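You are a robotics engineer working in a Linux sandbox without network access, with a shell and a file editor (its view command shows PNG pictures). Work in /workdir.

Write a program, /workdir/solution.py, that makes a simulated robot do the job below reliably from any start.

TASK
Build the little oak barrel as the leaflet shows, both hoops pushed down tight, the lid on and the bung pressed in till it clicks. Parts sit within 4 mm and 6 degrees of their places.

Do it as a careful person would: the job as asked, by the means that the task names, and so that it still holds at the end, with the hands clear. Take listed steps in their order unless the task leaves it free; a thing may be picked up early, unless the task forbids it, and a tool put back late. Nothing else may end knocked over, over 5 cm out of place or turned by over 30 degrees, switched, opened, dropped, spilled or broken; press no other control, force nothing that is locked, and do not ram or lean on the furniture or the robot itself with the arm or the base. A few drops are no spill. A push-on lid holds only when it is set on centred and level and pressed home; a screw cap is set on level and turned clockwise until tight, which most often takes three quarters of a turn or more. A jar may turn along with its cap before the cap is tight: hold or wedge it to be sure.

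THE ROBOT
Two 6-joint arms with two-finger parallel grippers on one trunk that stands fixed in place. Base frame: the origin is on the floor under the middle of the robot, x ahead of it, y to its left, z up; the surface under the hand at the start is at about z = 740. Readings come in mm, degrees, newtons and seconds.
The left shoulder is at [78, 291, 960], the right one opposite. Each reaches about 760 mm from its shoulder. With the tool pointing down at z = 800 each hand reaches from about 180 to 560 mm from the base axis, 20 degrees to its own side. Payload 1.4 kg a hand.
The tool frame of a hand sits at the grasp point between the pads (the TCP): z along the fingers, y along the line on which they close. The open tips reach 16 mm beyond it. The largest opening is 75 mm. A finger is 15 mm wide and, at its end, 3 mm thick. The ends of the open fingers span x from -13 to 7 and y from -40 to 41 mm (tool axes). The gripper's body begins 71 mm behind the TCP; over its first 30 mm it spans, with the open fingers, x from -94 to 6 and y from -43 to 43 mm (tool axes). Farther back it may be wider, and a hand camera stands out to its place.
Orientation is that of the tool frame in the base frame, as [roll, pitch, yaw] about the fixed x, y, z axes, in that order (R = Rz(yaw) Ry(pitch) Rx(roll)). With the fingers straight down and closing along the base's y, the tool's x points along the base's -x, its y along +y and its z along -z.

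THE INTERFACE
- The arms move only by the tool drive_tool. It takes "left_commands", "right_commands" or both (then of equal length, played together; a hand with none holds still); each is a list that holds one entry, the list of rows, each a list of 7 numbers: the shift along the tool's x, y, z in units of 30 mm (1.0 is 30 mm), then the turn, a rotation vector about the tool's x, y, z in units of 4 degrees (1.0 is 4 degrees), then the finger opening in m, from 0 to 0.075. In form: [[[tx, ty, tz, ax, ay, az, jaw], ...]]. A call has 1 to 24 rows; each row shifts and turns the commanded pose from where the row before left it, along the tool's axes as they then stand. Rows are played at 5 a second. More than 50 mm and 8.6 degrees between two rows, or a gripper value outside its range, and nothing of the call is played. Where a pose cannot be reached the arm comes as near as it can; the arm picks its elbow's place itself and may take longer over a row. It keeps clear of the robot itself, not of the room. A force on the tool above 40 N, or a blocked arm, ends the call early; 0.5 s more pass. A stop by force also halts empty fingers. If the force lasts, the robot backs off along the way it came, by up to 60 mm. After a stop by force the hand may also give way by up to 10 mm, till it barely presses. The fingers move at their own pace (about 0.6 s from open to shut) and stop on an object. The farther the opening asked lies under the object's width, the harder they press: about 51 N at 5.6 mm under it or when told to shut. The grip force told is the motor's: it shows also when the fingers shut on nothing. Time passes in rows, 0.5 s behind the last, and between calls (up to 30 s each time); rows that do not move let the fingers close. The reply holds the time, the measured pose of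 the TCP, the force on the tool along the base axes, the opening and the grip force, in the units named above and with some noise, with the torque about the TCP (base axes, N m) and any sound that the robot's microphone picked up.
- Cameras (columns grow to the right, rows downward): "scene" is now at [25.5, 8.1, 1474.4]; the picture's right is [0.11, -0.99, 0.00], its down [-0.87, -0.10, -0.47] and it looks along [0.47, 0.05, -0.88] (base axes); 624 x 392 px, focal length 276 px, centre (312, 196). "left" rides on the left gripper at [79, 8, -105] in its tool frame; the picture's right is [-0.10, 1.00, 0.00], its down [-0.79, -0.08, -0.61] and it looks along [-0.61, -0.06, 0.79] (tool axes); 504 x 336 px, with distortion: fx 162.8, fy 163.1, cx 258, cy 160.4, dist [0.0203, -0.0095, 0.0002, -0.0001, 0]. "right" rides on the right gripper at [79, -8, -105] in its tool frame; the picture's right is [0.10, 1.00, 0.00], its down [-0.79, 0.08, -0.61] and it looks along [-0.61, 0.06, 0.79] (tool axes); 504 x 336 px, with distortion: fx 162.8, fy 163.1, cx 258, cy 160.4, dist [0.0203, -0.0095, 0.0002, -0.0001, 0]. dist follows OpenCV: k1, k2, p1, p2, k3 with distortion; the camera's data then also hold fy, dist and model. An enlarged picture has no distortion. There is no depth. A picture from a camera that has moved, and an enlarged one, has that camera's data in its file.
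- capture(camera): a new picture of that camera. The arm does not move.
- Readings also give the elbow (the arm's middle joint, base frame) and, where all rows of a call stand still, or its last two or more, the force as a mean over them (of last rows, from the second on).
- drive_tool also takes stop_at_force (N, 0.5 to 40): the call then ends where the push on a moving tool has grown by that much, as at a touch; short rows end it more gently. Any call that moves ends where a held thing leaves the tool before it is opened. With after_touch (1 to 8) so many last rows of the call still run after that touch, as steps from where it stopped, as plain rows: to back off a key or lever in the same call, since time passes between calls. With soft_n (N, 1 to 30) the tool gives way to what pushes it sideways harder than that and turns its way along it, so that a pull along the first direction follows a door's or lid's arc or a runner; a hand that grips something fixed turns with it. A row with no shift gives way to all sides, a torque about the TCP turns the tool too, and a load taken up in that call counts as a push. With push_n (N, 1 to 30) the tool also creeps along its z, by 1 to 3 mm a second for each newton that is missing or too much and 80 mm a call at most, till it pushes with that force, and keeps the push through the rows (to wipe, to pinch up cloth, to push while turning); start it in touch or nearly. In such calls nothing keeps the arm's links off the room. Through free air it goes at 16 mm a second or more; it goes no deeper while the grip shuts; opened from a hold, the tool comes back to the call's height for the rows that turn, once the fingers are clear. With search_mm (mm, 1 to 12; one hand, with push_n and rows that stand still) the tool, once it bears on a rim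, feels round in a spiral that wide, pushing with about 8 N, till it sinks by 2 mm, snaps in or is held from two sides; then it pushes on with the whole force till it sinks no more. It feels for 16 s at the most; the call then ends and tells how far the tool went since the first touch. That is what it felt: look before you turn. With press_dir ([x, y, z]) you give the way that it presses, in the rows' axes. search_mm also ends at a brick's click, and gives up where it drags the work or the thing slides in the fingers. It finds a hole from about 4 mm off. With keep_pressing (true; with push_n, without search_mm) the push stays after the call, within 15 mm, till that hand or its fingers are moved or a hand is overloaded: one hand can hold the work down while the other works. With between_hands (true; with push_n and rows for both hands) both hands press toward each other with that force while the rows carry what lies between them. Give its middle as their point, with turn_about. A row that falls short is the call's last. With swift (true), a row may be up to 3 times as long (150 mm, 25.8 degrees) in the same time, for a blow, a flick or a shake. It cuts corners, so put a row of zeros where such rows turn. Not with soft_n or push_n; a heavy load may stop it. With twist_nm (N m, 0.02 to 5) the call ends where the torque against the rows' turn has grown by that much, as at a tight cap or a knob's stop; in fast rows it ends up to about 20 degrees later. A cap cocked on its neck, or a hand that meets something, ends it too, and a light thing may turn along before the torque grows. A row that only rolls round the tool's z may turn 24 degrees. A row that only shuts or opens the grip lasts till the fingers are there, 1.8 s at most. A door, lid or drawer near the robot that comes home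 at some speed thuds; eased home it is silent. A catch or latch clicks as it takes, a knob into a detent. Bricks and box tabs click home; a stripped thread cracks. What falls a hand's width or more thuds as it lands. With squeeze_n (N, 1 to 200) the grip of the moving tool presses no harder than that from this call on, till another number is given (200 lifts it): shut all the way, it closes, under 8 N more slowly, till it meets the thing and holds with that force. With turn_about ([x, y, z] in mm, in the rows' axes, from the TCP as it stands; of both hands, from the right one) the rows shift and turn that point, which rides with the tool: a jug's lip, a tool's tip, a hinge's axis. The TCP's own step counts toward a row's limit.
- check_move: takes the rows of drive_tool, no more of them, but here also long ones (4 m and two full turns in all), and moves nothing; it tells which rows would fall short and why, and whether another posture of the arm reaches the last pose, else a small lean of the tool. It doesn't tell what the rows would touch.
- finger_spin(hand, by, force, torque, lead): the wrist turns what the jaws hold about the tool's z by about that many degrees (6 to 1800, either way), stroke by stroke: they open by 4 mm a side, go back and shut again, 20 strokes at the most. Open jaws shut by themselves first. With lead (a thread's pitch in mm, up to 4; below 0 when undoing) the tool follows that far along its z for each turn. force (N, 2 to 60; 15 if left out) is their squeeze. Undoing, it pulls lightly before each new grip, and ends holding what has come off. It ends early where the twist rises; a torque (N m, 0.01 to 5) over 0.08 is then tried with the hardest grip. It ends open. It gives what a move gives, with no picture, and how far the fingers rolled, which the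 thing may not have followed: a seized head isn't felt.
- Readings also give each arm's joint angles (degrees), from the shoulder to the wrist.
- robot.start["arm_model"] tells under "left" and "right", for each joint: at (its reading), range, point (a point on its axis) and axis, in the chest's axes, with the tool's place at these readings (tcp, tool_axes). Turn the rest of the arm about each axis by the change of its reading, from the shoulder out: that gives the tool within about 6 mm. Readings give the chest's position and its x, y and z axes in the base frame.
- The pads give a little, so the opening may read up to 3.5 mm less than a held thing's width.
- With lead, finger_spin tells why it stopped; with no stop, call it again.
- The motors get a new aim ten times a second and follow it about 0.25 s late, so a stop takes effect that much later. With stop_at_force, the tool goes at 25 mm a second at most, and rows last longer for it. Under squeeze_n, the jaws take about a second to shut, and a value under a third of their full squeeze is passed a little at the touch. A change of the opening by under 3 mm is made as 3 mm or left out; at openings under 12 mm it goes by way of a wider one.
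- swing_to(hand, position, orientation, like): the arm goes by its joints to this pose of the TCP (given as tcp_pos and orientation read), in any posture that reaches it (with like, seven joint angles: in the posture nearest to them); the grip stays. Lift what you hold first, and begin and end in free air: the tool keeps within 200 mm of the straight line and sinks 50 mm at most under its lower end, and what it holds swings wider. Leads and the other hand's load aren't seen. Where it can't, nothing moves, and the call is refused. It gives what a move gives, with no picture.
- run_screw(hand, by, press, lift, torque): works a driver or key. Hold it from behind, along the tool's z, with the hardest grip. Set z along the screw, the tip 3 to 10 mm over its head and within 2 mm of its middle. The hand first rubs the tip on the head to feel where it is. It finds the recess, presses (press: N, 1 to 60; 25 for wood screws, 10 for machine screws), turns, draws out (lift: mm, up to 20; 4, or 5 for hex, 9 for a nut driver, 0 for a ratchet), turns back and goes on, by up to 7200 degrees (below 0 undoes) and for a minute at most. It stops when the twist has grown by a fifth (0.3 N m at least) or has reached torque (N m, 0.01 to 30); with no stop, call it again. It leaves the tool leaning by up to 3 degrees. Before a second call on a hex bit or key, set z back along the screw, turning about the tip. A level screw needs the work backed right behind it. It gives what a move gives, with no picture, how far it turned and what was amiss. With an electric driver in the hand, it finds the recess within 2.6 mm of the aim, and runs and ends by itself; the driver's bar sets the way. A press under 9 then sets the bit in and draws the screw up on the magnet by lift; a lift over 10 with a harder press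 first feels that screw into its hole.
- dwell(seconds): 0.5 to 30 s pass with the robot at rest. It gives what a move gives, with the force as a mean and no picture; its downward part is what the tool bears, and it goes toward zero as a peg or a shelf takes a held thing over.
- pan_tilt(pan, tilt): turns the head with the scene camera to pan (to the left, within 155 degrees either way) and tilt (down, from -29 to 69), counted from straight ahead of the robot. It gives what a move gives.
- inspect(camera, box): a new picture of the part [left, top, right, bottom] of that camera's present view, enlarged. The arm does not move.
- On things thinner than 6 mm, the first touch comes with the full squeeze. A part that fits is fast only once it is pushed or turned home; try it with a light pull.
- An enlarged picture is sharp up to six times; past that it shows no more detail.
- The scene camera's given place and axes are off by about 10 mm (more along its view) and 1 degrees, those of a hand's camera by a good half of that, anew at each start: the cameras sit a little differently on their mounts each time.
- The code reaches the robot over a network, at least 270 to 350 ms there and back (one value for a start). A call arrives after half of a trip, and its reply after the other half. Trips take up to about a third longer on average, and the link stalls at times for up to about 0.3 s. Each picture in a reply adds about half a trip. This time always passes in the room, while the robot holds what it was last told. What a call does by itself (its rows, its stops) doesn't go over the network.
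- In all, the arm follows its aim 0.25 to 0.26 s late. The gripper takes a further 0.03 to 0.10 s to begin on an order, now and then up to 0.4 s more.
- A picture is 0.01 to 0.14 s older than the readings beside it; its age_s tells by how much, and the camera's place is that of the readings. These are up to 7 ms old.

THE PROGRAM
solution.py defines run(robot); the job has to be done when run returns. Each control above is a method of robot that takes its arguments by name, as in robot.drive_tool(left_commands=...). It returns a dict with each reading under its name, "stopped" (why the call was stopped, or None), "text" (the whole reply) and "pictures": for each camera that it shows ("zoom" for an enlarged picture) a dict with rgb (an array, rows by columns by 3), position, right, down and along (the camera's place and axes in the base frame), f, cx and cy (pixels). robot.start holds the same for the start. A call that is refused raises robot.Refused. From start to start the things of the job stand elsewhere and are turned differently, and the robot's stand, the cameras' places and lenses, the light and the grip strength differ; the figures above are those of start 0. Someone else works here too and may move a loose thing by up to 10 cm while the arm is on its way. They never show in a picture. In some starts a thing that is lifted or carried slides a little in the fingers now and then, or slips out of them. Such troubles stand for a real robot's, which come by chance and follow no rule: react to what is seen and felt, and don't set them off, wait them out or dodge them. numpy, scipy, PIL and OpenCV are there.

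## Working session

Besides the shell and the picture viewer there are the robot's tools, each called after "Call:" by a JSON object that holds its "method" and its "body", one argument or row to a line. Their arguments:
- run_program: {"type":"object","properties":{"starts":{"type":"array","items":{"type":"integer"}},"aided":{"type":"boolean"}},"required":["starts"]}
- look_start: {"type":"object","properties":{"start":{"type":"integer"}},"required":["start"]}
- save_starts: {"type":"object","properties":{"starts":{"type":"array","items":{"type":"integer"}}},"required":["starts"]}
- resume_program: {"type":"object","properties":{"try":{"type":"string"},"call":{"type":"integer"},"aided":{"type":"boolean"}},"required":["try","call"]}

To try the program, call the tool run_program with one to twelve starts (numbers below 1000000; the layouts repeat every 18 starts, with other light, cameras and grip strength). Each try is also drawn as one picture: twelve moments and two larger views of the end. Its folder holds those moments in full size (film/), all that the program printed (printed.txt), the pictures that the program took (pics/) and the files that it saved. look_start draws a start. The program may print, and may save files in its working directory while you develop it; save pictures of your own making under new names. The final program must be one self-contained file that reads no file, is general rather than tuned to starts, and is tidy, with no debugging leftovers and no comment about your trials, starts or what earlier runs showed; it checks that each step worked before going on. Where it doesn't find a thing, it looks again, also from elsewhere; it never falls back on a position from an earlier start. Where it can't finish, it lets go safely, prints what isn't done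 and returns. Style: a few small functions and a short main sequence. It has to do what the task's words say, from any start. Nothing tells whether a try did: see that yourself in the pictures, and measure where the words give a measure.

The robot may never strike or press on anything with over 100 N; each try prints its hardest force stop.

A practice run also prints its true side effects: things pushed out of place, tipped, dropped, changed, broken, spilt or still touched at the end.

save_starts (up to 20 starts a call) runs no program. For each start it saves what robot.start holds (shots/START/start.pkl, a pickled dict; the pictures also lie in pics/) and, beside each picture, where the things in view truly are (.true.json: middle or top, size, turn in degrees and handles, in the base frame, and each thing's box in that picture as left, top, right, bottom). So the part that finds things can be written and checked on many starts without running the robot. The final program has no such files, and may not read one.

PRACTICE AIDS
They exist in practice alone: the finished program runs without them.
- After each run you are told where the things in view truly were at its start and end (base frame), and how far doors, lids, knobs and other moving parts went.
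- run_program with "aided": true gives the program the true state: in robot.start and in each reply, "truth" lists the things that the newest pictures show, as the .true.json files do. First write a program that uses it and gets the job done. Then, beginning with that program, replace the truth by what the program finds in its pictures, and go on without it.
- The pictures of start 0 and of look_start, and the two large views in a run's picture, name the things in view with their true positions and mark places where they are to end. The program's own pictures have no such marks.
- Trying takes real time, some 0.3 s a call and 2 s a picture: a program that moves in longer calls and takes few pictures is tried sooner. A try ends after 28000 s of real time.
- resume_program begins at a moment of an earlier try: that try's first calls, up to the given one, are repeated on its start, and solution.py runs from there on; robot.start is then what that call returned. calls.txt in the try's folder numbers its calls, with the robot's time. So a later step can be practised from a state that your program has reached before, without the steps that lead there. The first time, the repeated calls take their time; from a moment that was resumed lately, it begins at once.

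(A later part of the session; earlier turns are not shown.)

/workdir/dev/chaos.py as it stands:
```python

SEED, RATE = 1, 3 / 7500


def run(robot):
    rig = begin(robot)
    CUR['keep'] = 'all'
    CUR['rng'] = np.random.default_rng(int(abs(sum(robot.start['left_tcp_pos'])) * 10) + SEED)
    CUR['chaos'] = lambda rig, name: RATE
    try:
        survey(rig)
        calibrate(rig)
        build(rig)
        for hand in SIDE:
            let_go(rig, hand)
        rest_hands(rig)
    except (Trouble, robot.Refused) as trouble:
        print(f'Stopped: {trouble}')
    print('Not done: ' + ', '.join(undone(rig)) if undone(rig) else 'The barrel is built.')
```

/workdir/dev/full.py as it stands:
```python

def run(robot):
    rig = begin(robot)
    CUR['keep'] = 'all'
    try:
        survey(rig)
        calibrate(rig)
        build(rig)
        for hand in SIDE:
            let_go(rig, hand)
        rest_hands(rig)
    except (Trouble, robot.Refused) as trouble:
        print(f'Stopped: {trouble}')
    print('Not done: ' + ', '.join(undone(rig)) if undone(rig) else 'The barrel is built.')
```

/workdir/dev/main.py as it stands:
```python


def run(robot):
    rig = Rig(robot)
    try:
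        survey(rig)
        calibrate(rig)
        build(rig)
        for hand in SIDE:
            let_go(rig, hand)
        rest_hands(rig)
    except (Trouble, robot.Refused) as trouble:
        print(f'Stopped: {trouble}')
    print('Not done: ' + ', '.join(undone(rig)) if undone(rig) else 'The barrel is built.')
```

```bash
cd /workdir/dev; ls -la; wc -l core.py vis.py parts.py world.py find.py plan.py rig.py job.py dbg.py main.py full.py chaos.py; cat res.sh; cat mk.sh; df -h /workdir | tail -1
```

```text
total 748
drwxr-xr-x 3 agent agent   4096 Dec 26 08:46 .
drwxr-xr-x 7 agent agent   4096 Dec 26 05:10 ..
-rw-r--r-- 1 agent agent   1845 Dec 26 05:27 c1.py
-rw-r--r-- 1 agent agent   1935 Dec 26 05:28 c2.py
-rw-r--r-- 1 agent agent   1350 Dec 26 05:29 c3.py
-rw-r--r-- 1 agent agent    870 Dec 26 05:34 c4.py
-rw-r--r-- 1 agent agent  83206 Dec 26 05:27 cal4.pkl
-rw-r--r-- 1 agent agent    556 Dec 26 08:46 chaos.py
-rw-r--r-- 1 agent agent    617 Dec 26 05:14 col.py
-rw-r--r-- 1 agent agent   3127 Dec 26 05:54 core.py
-rw-r--r-- 1 agent agent   6689 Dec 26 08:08 dbg.py
-rw-r--r-- 1 agent agent    744 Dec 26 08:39 drops.py
-rw-r--r-- 1 agent agent   1693 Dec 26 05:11 e1.py
-rw-r--r-- 1 agent agent    293 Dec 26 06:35 e10.py
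-rw-r--r-- 1 agent agent    389 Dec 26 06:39 e11.py
-rw-r--r-- 1 agent agent   1450 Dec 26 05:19 e2.py
-rw-r--r-- 1 agent agent    556 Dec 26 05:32 e3.py
-rw-r--r-- 1 agent agent    611 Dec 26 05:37 e4.py
-rw-r--r-- 1 agent agent    192 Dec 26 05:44 e5.py
-rw-r--r-- 1 agent agent    423 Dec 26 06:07 e6.py
-rw-r--r-- 1 agent agent    620 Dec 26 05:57 e7.py
-rw-r--r-- 1 agent agent    230 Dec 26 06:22 e8.py
-rw-r--r-- 1 agent agent    173 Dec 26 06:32 e9.py
-rw-r--r-- 1 agent agent    440 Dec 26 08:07 ed.py
-rw-r--r-- 1 agent agent    850 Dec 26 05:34 f1.py
-rw-r--r-- 1 agent agent   2359 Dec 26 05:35 f2.py
-rw-r--r-- 1 agent agent   9201 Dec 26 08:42 find.py
-rw-r--r-- 1 agent agent    392 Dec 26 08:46 full.py
-rw-r--r-- 1 agent agent   1067 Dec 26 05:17 h1.py
-rw-r--r-- 1 agent agent    545 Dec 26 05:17 h2.py
-rw-r--r-- 1 agent agent    766 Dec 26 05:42 h3.py
-rw-r--r-- 1 agent agent   1510 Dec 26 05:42 h4.py
-rw-r--r-- 1 agent agent   1377 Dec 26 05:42 hull.py
-rw-r--r-- 1 agent agent  18884 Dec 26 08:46 job.py
-rw-r--r-- 1 agent agent   1786 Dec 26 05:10 kin0.py
-rw-r--r-- 1 agent agent   1354 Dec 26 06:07 lib.py
-rw-r--r-- 1 agent agent    367 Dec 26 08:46 main.py
-rwxr-xr-x 1 agent agent    189 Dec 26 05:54 mk.sh
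-rw-r--r-- 1 agent agent   4279 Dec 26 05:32 move0.py
-rw-r--r-- 1 agent agent    268 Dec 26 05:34 off.py
drwxr-xr-x 3 agent agent   4096 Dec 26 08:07 old
-rw-r--r-- 1 agent agent   2460 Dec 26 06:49 parts.py
-rw-r--r-- 1 agent agent  12428 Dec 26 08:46 plan.py
-rwxr-xr-x 1 agent agent    439 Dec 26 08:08 res.sh
-rw-r--r-- 1 agent agent    299 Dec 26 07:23 resume_main.py
-rw-r--r-- 1 agent agent   5836 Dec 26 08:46 rig.py
-rw-r--r-- 1 agent agent    649 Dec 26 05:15 s1.py
-rw-r--r-- 1 agent agent   1116 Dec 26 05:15 s2.py
-rw-r--r-- 1 agent agent   1633 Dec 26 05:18 s3.py
-rw-r--r-- 1 agent agent   3364 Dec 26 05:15 shape.py
-rw-r--r-- 1 agent agent    264 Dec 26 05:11 t1.py
-rw-r--r-- 1 agent agent    782 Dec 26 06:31 t10.py
-rw-r--r-- 1 agent agent    985 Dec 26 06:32 t11.py
-rw-r--r-- 1 agent agent    199 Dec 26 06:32 t12.py
-rw-r--r-- 1 agent agent   1776 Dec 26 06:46 t13.py
-rw-r--r-- 1 agent agent    545 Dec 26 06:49 t14.py
-rw-r--r-- 1 agent agent   1484 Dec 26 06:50 t15.py
-rw-r--r-- 1 agent agent    758 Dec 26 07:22 t16.py
-rw-r--r-- 1 agent agent    797 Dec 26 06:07 t2.py
-rw-r--r-- 1 agent agent    353 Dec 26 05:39 t3.py
-rw-r--r-- 1 agent agent   1661 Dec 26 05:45 t4.py
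-rw-r--r-- 1 agent agent    949 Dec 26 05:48 t5.py
-rw-r--r-- 1 agent agent   1391 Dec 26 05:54 t6.py
-rw-r--r-- 1 agent agent   1044 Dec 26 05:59 t7.py
-rw-r--r-- 1 agent agent    736 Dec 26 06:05 t8.py
-rw-r--r-- 1 agent agent    161 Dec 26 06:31 t9.py
-rw-r--r-- 1 agent agent    825 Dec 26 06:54 undefined.py
-rw-r--r-- 1 agent agent   6242 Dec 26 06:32 vis.py
-rw-r--r-- 1 agent agent 337000 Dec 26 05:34 w4.pkl
-rw-r--r-- 1 agent agent   8844 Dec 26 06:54 world.py
  106 core.py
  126 vis.py
   44 parts.py
  185 world.py
  178 find.py
  239 plan.py
  114 rig.py
  463 job.py
  179 dbg.py
   14 main.py
   14 full.py
   19 chaos.py
 1681 total
#!/bin/bash
# res.sh run ck [stop condition]
cd /workdir/dev
cat > /workdir/dev/resume_main.py <<EOF

def run(robot):
    rig = begin(robot, '/workdir/runs/$1/ck_$2.pkl')
    CUR['keep'] = 'all'
    global undone
    full = undone
    undone = lambda rig: [] if ${3:-False} else full(rig)
    if '$2'.startswith('t'):
        recover(rig)
    build(rig)
    print(full(rig))
EOF
./mk.sh resume_main.py; python3 undefined.py ../solution.py
#!/bin/bash
cd /workdir/dev; cat core.py vis.py parts.py world.py find.py plan.py rig.py job.py dbg.py $1 > ../solution.py; python3 -c "import ast;ast.parse(open('../solution.py').read())"
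/dev/vda        252G  8.8G   73G  11% /
```

```bash
cd /workdir/dev; cat job.py
```

```text
RIM = {'large hoop': (59.4, 17), 'small hoop': (54, 16.2)}


def holding(world, name, T):
    """The hand's pose that brings the part it holds to T."""
    return T @ inv(world.local[name])


def by_end(world, name):
    """Whether a stave is held by its end."""
    return abs(world.local[name][2, 2]) > .8


def missing(world):
    return [n for n in PARTS if n not in world.parent]


def tilt(T):
    return np.degrees(np.arccos(min(T[2, 2], 1)))


def in_place(world, name):
    """Whether a part sits in the barrel as it should."""
    base, z = PLACES.get(name, ('foot', 0))
    if world.parent.get(name) != base:
        return False
    T = inv(seat(slot(world, name)) if name in STAVES else shift(z=z)) @ world.local[name]
    return np.linalg.norm(T[:3, 3]) < (4.5 if name in STAVES else 3.5) and tilt(T) < 4.5


def rest_hands(rig):
    rig.swing(**{h: route(rig.world, h, rest(h), rig.jaw[h]) for h in SIDE})


def survey(rig):
    """Checks the parts with the head camera, and looks for those that are missing, if need be also with the hands' cameras."""
    w = rig.world
    rig.swing(**{h: route(w, h, rest(h) if w.on(h) else down(150, 560 * s, 990, 70 * s, 10), rig.jaw[h]) for h, s in SIDE.items()})
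    rig.note(rig.robot.pan_tilt(pan=0, tilt=62))
    rig.picture('scene')
    views = [rig.picture('scene', [(x, y + d, 750) for x in (160, 720) for d in (-200, 200)], 0) for y in (-430, 430, 0)]
    if w.on('foot') and follow_barrel(w, views[-1]) < .3:
        for name in w.on('lid') + w.on('foot'):
            w.parent.pop(name)
        rig.pressed.clear()
    loose = w.on(None) + w.on('foot') * ('large hoop' not in w.on('foot'))
    nearest = {n: nearest_view(w, views, 'scene', w.pose(n)[:3, 3]) for n in loose}
    for view in views:
        for name, share in w.see(view, 'scene', [n for n in loose if nearest[n] is view]).items():
            if share is not None and share < (.2 if w.parent[name] else .5) and not w.on(name):
                w.parent.pop(name)
    for name in missing(w):
        find(w, views, 'scene', name)
    rest_hands(rig)
    for hand, spot in ((h, s) for s in ((440, 190, 950, -50), (300, 260, 1000, 20)) for h in SIDE):
        if missing(w) and not w.on(hand):
            rig.go(hand, mirrored(down(*spot), SIDE[hand]))
            view = rig.picture(hand + ' camera')
            rig.study(view, hand + ' camera')
            for name in missing(w):
                find(w, [view], hand + ' camera', name)
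            rig.go(hand, rest(hand))


def calibrate(rig):
    """Lets each hand's camera see its fingers and the parts from a few sides."""
    for jaw, spot in ((75, (330, 330, 920, 0, 0)), (14, (380, 170, 880, -30, 15)), (75, (300, 400, 870, 35, -10))):
        rig.jaw = {h: jaw for h in SIDE}
        rig.swing(**{h: mirrored(down(*spot), s) for h, s in SIDE.items()})
        for h in SIDE:
            rig.look(h + ' camera')
    rest_hands(rig)


def regard(rig, name, *others):
    """Looks at a part in the hand, which may have slid between the fingers. Returns the shares found of all outlines."""
    w, camera = rig.world, rig.world.parent[name] + ' camera'
    L = inv(w.local[name])
    view = rig.picture(camera, np.concatenate([w.points(n) for n in (name, *others)]))
    for spread in ([2, .1, 2, .3, 2, .3], [8, .3, 8, 1.5, 8, 1.5]):
        w.loosen(name, spread, L[:3, :3], L[:3, 3])
        if (w.fit(view, camera, [name])[2][name] or 0) > .72:
            break
    shares = rig.study(view, camera)
    if shares[name] is not None and shares[name] < .4:
        raise Trouble(f'the {kind_of(name)} has slipped')
    return shares


def regard_over_barrel(rig, name):
    w = rig.world
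    if name == 'bung':
        shares = {'lid': rig.look(w.parent[name] + ' camera', 'lid', name)}
    else:
        shares = regard(rig, name, 'foot')
    if max(shares.get(n) or 0 for n in ['foot', *w.on('foot')]) < .4:
        raise Trouble('the barrel is not where it was')


def close_on(rig, hand, name, gap):
    if abs(rig.grip(hand, 0) - gap) > min(3, .7 * gap):
        raise Trouble(f'no proper grip on the {kind_of(name)}')
    rig.gripped[hand] = gap
    rig.world.attach(name, hand)
    rig.world.lifted.add(name)


def take(rig, name, free, hand, grip):
    """Grips a part that lies on the table, and lifts it, leaning away from the barrel."""
    if free < 0:
        raise Trouble(f'the {kind_of(name)} is out of reach')
    w, kind, camera = rig.world, kind_of(name), hand + ' camera'
    rig.jaw[hand] = opening(kind, grip)
    rig.go(hand, shift(z=70) @ w.pose(name) @ grip)
    rig.check(camera, name)
    rig.slide(hand, shift(z=26) @ w.pose(name) @ grip)
    rig.check(camera, name)
    rig.lower(hand, shift(z=1) @ w.pose(name) @ grip, 15, mm=5)
    close_on(rig, hand, name, width(kind, grip))
    w.loosen(name, [1.5, 1.5, 1.5, 3, 3, 3], pivot=grip[:3, 3])
    near = distance(part_balls(w, [name]), part_balls(w, w.on('foot'))) < 25
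    rig.slide(hand, shift(*near * 20 * unit((w.pose(name) - SITE)[:2, 3]), 70) @ w.pose(hand))
    regard(rig, name)


def put_down(rig, name, goal):
    w, hand, kind = rig.world, rig.world.parent[name], kind_of(name)
    rig.go(hand, holding(w, name, shift(z=50) @ goal))
    regard(rig, name)
    rig.slide(hand, holding(w, name, shift(z=10) @ goal))
    rig.lower(hand, holding(w, name, goal), 10)
    rig.grip(hand, opening(kind, inv(w.local[name])))
    w.put(name, goal, table_spread(kind, 4))
    rig.slide(hand, shift(z=70) @ w.pose(hand))
    rig.check(hand + ' camera', name)
    rig.go(hand, rest(hand))


def put_aside(rig, name):
    w = rig.world
    if w.parent[name] is None:
        y = w.pose(name)[1, 3]
        middle = np.median([w.pose(n)[1, 3] for n in STAVES if n in w.parent]) if name in STAVES and abs(y) < 70 else 0
        choice = choose_grip(w, name, ['left' if y > middle else 'right'])
        take(rig, name, *(choice if choice[0] > 6 else choose_grip(w, name, awkward=True)))
    put_down(rig, name, free_spot(w, name))


def fetch(rig, name, hands=SIDE, goals=()):
    """Gets a part into a hand, so that it can be brought to one of the goals. One that lies badly is moved or turned over first."""
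    w = rig.world
    if name not in w.parent:
        raise Trouble(f'the {kind_of(name)} is missing')
    for _ in range(3):
        if w.parent[name] is None:
            choice = choose_grip(w, name, hands, goals)
            take(rig, name, *(choice if choice[0] > 6 else choose_grip(w, name, awkward=True)))
        if name not in STAVES and reversed_grip(inv(w.local[name])):
            hand_over(rig, name, grips(kind_of(name)))
        hand, grip = w.parent[name], inv(w.local[name])
        if abs(grip[2, 3]) < 20 or by_end(w, name) if name in STAVES else max(room(hand, G @ grip, 30, NOTHING) for G in goals) > 3:
            return
        put_down(rig, name, free_spot(w, name))
        hands = SIDE
    raise Trouble(f'no good grip on the {kind_of(name)}')


def in_the_way(world):
    """The parts that would be in the barrel's way, or out of reach behind it."""
    held = [n for n in PARTS[1:] if world.parent.get(n) in SIDE]
    return held or [n for n in world.on(None) if n != 'foot' and min(
        distance(part_balls(world, [n]), BARREL), choose_grip(world, n, extra=BARREL)[0]) < 12]


def set_foot(rig):
    """Sets the foot where both hands reach all round it, with a corner toward the robot."""
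    w, goal = rig.world, SITE @ turn('z', 22.5)
    for name in in_the_way(w):
        put_aside(rig, name)
    if 'foot' in w.on(None):
        w.turn_over('foot', turn('z', -45 * np.floor(heading(w.pose('foot')[:3, 0]) / 45)))
    fetch(rig, 'foot', goals=[goal])
    put_down(rig, 'foot', goal)


def hand_over(rig, name, wanted):
    """Passes a part to the other hand, which takes it with one of the wanted grips."""
    w, kind, giver, held = rig.world, kind_of(name), rig.world.parent[name], inv(rig.world.local[name])
    taker, (place, grip) = OTHER[giver], meeting(w, name, wanted)
    rig.jaw[taker] = opening(kind, grip)
    rig.go(giver, holding(w, name, place))
    regard(rig, name)
    rig.go(taker, w.pose(name) @ backed(grip, 75))
    rig.look(taker + ' camera', name)
    rig.slide(taker, w.pose(name) @ backed(grip, 38))
    rig.check(taker + ' camera', name)
    rig.slide(taker, w.pose(name) @ grip, mm=8)
    close_on(rig, taker, name, width(kind, grip))
    w.loosen(name, [1, 1, 1, 1.2, 1.5, 1.5], pivot=apply(grip, (0, 0, 9)))
    rig.grip(giver, opening(kind, held) + 4)
    rig.slide(giver, w.pose(giver) @ shift(z=-50), mm=20)
    rig.look(giver + ' camera', name)
    rig.look(taker + ' camera', name)
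    rig.go(giver, rest(giver))


def insert(rig, name, azimuth):
    w, hand = rig.world, rig.world.parent[name]
    camera = hand + ' camera'
    at = lambda out, up, a=azimuth: holding(w, name, w.pose('foot') @ seat(a, out, up))
    rig.go(hand, at(40, 45), [at(70, 60, azimuth + d) for d in (-30, 30, -60, 60)])
    regard_over_barrel(rig, name)
    rig.slide(hand, at(14, 30), mm=10)
    rig.look(camera, 'foot', name)
    rig.slide(hand, at(3.5, 28), mm=5)
    rig.look(camera, 'foot', name)
    rig.slide(hand, at(3.3, 25), at(3, 14), at(1.5, 6), mm=3, stop_at_force=10)
    rig.lower(hand, at(.5, -.5), 8, mm=2)
    rig.grip(hand, 28)
    w.attach(name, 'foot')
    w.loosen('foot', [.5, .5, 0, 0, 0, .3])
    for n in w.on('foot'):
        w.loosen(n, [.5, .5, .3, .7, 1, .7], pivot=HEEL)
    rig.slide(hand, shift(*45 * (w.pose(name) @ turn('y', -13))[:3, 2]) @ w.pose(hand), mm=10)
    if (rig.look(camera, name, 'foot') or 0) < .4 or not in_place(w, name):
        raise Trouble('the stave does not stand in the groove')
    rig.go(hand, rest(hand))


def stand_stave(rig):
    """Picks a stave up, passes it to the other hand, which takes it by its end, and stands it in the groove."""
    w = rig.world
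    loose = lambda hand: [n for n in w.on(None) if n in STAVES and w.pose(n)[1, 3] * SIDE[hand] > 0]
    hand = max(SIDE, key=lambda h: len(loose(h)))
    names = [n for n in STAVES if w.parent.get(n) in SIDE] or sorted(loose(hand), key=lambda n: abs(w.pose(n)[1, 3]))
    if not names:
        raise Trouble('a stave is missing')
    name = next((n for n in names if w.parent[n] or choose_grip(w, n, awkward=True)[0] > 6), names[0])
    fetch(rig, name, [hand])
    giver = OTHER[w.parent[name]] if by_end(w, name) else w.parent[name]
    azimuth = next_slot(w, giver, len(loose(giver)) + 1)
    if not by_end(w, name):
        over = w.pose('foot') @ seat(azimuth, 40, 45)
        grip = max((mirrored(face_grip(way), SIDE[giver]) for way in (1, -1)), key=lambda g: margin(OTHER[giver], over @ g))
        if w.local[name][0, 2] > 0:
            w.turn_over(name, turn('x', 180))
        hand_over(rig, name, [grip])
    insert(rig, name, azimuth)


def bring(rig, name, z, step):
    """Holds a part a little over its place, z above its base and turned by a multiple of step. Returns the hand, and its pose by height."""
    w, base = rig.world, PLACES[name][0]
    place = lambda yaw, up=0: w.pose(base) @ shift(z=z + up) @ turn('z', yaw)
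    fetch(rig, name, goals=[place(yaw) for yaw in range(0, 360, 45)])
    hand = w.parent[name]
    if name == 'bung':
        rig.go(hand, down(330, 150 * SIDE[hand], 970))
        regard(rig, name)
        w.turn_over(name, turn('z', heading(inv(w.local[name])[:3, 1]) - 90))
    yaw = max(range(0, 360, step), key=lambda a: room(hand, holding(w, name, place(a)), 30, NOTHING))
    at = lambda up: holding(w, name, place(yaw, up))
    rig.go(hand, at(42))
    regard_over_barrel(rig, name)
    rig.look('scene', base, name)
    rig.slide(hand, at(17), mm=8)
    rig.look(hand + ' camera', name, base)
    return hand, at


def leave(rig, hand, name, spread):
    """Lifts the hand off a part in the barrel, and measures how that sits."""
    w = rig.world
    w.loosen(name, spread)
    rig.slide(hand, shift(z=45) @ w.pose(hand))
    rig.look(hand + ' camera', name)
    rig.go(hand, rest(hand))
    rig.look('scene', name, 'foot')


def place_hoop(rig, name):
    w = rig.world
    hand, at = bring(rig, name, TOP - (5 if name == 'large hoop' else 2.5), 15)
    rig.slide(hand, at(9), mm=3)
    rig.lower(hand, at(1), 8)
    rig.grip(hand, 12)
    w.put(name, w.pose('foot') @ shift(z=PLACES[name][1] + 1), [0] * 6, 'foot')
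    for n in STAVES:
        w.put(n, w.pose('foot') @ seat(slot(w, n), lean=0), [.3, .3, .2, .2, .2, .2], 'foot')
    leave(rig, hand, name, [1, 1, 5, 3, 3, 0])


def press_rim(rig, name, yaw):
    """Presses a hoop toward its level seat with a fingertip of each hand, on opposite sides. Returns whether both bore on it."""
    w, (r, h) = rig.world, RIM[name]
    rig.jaw = {hand: 30 for hand in SIDE}

    def tip(hand, out, up, seated=False):
        T = w.pose('foot') @ shift(z=PLACES[name][1]) if seated else w.pose(name)
        rim = apply(T @ turn('z', yaw - heading(T[:3, 0])), (0, SIDE[hand] * r, h))
        return shift(*rim) @ turn('z', yaw) @ mirrored(shift(0, out, up) @ turn('x', -8) @ turn('y', 180) @ shift(-1, 17.5, -16), SIDE[hand])

    def both(*steps, mm, **options):
        return rig.play({hand: rig.path(hand, [tip(hand, *s) for s in steps], True, mm) for hand in SIDE}, **options)

    def look():
        for hand in SIDE:
            rig.look(hand + ' camera', name)

    rig.swing(**{hand: route(w, hand, tip(hand, 12, 36), 30) for hand in SIDE})
    both((1.5, 9), mm=10)
    look()
    both((0, 6), mm=2)
    both((-.3, 2), (-.6, -1), (-2.5, -10, True), mm=1.5, stop_at_force=26, settle=3)
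    bore = all((w.pose(hand) - tip(hand, 0, -7, True))[2, 3] > 0 > (w.pose(hand) - tip(hand, 0, 1))[2, 3] for hand in SIDE)
    both((2, 6), (12, 36), mm=12)
    w.loosen('foot', [2, 2, 0, 0, 0, 1.5])
    w.loosen(name, [.3, .3, 2, 2, 2, 0])
    look()
    return bore


def press_hoop(rig, name):
    w, good = rig.world, 0
    for k in range(5):
        level = tilt(w.local[name]) < 2.5
        if good >= 2 and level:
            break
        good += press_rim(rig, name, 35 * (-1) ** k if level else np.clip(heading(w.pose(name)[:3, 2]) % 180 - 90, -35, 35))
    rest_hands(rig)
    rig.look('scene', name, 'foot')
    if not good or not in_place(w, name):
        raise Trouble(f'the {name} is not tight')


def place_lid(rig, name):
    hand, at = bring(rig, name, PLACES[name][1], 45)
    rig.slide(hand, at(11), mm=3)
    rig.lower(hand, at(0), 10, mm=2)
    rig.grip(hand, 24)
    rig.world.attach(name, 'foot')
    leave(rig, hand, name, [1, 1, 1.5, 1, 1, 1])


def push(rig, hand, goal):
    """Pushes down past a goal with some 25 N, and eases off. Returns whether a snap was heard."""
    snap = 'snap' in str(rig.slide(hand, shift(z=-15) @ goal, mm=1.5, stop_at_force=28, settle=3).get('heard'))
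    if not rig.reply['stopped']:
        rig.slide(hand, shift(z=(rig.world.pose(hand) - goal)[2, 3] + 14) @ rig.world.pose(hand), mm=5)
    return snap


def press_top(rig, name, height, jaw):
    """Presses on the top of a part with both fingertips of one hand. Returns whether a snap was heard."""
    w = rig.world
    top = lambda grip, up: w.pose(name) @ shift(z=height + up) @ grip
    options = [(h, pinch(way, pitch)) for pitch in (0, 12, 24) for h in SIDE for way in (1, -1)]
    hand, grip = max(options, key=lambda o: min(15, *(room(o[0], top(o[1], up), jaw, NOTHING) for up in (0, 45))))
    rig.jaw[hand] = jaw
    rig.go(hand, top(grip, 35))
    rig.look(hand + ' camera', 'lid')
    rig.slide(hand, top(grip, 8), mm=10)
    snap = push(rig, hand, top(grip, 0))
    w.loosen('lid', [.7, .7, .5, .3, .3, .5])
    leave(rig, hand, name, [.5, .5, 2, 1.5, 1.5, 0])
    return snap


def press_lid(rig, name):
    press_top(rig, name, 29.6, 62)
    if not in_place(rig.world, name):
        raise Trouble('the lid is not home')


def place_bung(rig, name):
    w = rig.world
    hand, at = bring(rig, name, PLACES[name][1], 180)
    rig.slide(hand, at(13), mm=2)
    rig.look(hand + ' camera', name, 'lid')
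    rig.lower(hand, at(5.5), 10, mm=1.5)
    snap = push(rig, hand, at(0))
    rig.grip(hand, 42)
    w.put(name, w.pose('lid') @ shift(z=PLACES[name][1]), [0] * 6, 'lid')
    if snap:
        rig.pressed.add(name)
    w.loosen('lid', [1, 1, .5, .3, .3, .5])
    leave(rig, hand, name, [.3, .3, 2, 1, 1, 0])


def press_bung(rig, name):
    if not press_top(rig, name, 30, 8):
        raise Trouble('the bung has not clicked')


FITTING = {'large hoop': (place_hoop, press_hoop), 'small hoop': (place_hoop, press_hoop), 'lid': (place_lid, press_lid), 'bung': (place_bung, press_bung)}


def undone(rig):
    """What is still to do, in the leaflet's order."""
    w = rig.world
    on_site = w.parent.get('foot', 0) is None and (w.on('foot') or np.linalg.norm(to_vec(inv(SITE) @ w.pose('foot'))[:3]) < 20 and 'foot' in w.lifted)
    return ['foot'] * (not on_site) + ['staves'] * bool(free_slots(w)) + [n for n in FITTING if n not in rig.pressed]


def do_step(rig, step):
    w = rig.world
    if step == 'foot':
        set_foot(rig)
    elif step == 'staves':
        stand_stave(rig)
    elif w.parent.get(step) != PLACES[step][0]:
        FITTING[step][0](rig, step)
    else:
        FITTING[step][1](rig, step)
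        rig.pressed.add(step)


def let_go(rig, hand):
    """Lowers what a hand holds to the table, and leaves it there."""
    for name in rig.world.on(hand):
        rig.go(hand, rest(hand))
        rig.slide(hand, shift(z=TABLE - rig.world.points(name)[:, 2].min()) @ rest(hand), mm=5, stop_at_force=8)
        rig.grip(hand, 75)
        rig.world.parent.pop(name)
        rig.slide(hand, rest(hand))


def recover(rig):
    """Draws the hands back, and takes stock."""
    w = rig.world
    for hand in SIDE:
        if w.on(hand) and rig.grip(hand, 0) < .4 * rig.gripped[hand]:
            w.parent.pop(w.on(hand)[0])
        if not w.on(hand) and rig.jaw[hand] < 1:
            rig.grip(hand, min(w.gap[hand] + 16, 75))
    for hand in sorted(SIDE, key=lambda h: len(w.on(h))):
        back = shift(z=60) @ w.pose(hand) if w.on(hand) else w.pose(hand) @ shift(z=-50)
        if margin(hand, back) > 0:
            rig.slide(hand, back)
    rest_hands(rig)
    for hand, name in [(h, n) for h in SIDE for n in w.on(h)]:
        try:
            regard(rig, name)
        except Trouble:
            let_go(rig, hand)
    survey(rig)


def build(rig):
    """Works through the steps, taking stock after each one that goes wrong, and at the end."""
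    failures, shaken = 0, False
    while failures < 6:
        try:
            if shaken or not undone(rig):
                recover(rig)
            if not undone(rig):
                break
            do_step(rig, undone(rig)[0])
            failures, shaken = max(failures - 1, 0), False
        except (Trouble, rig.robot.Refused) as trouble:
            print(f'Trying again: {trouble}')
            failures, shaken = failures + 1, True
```

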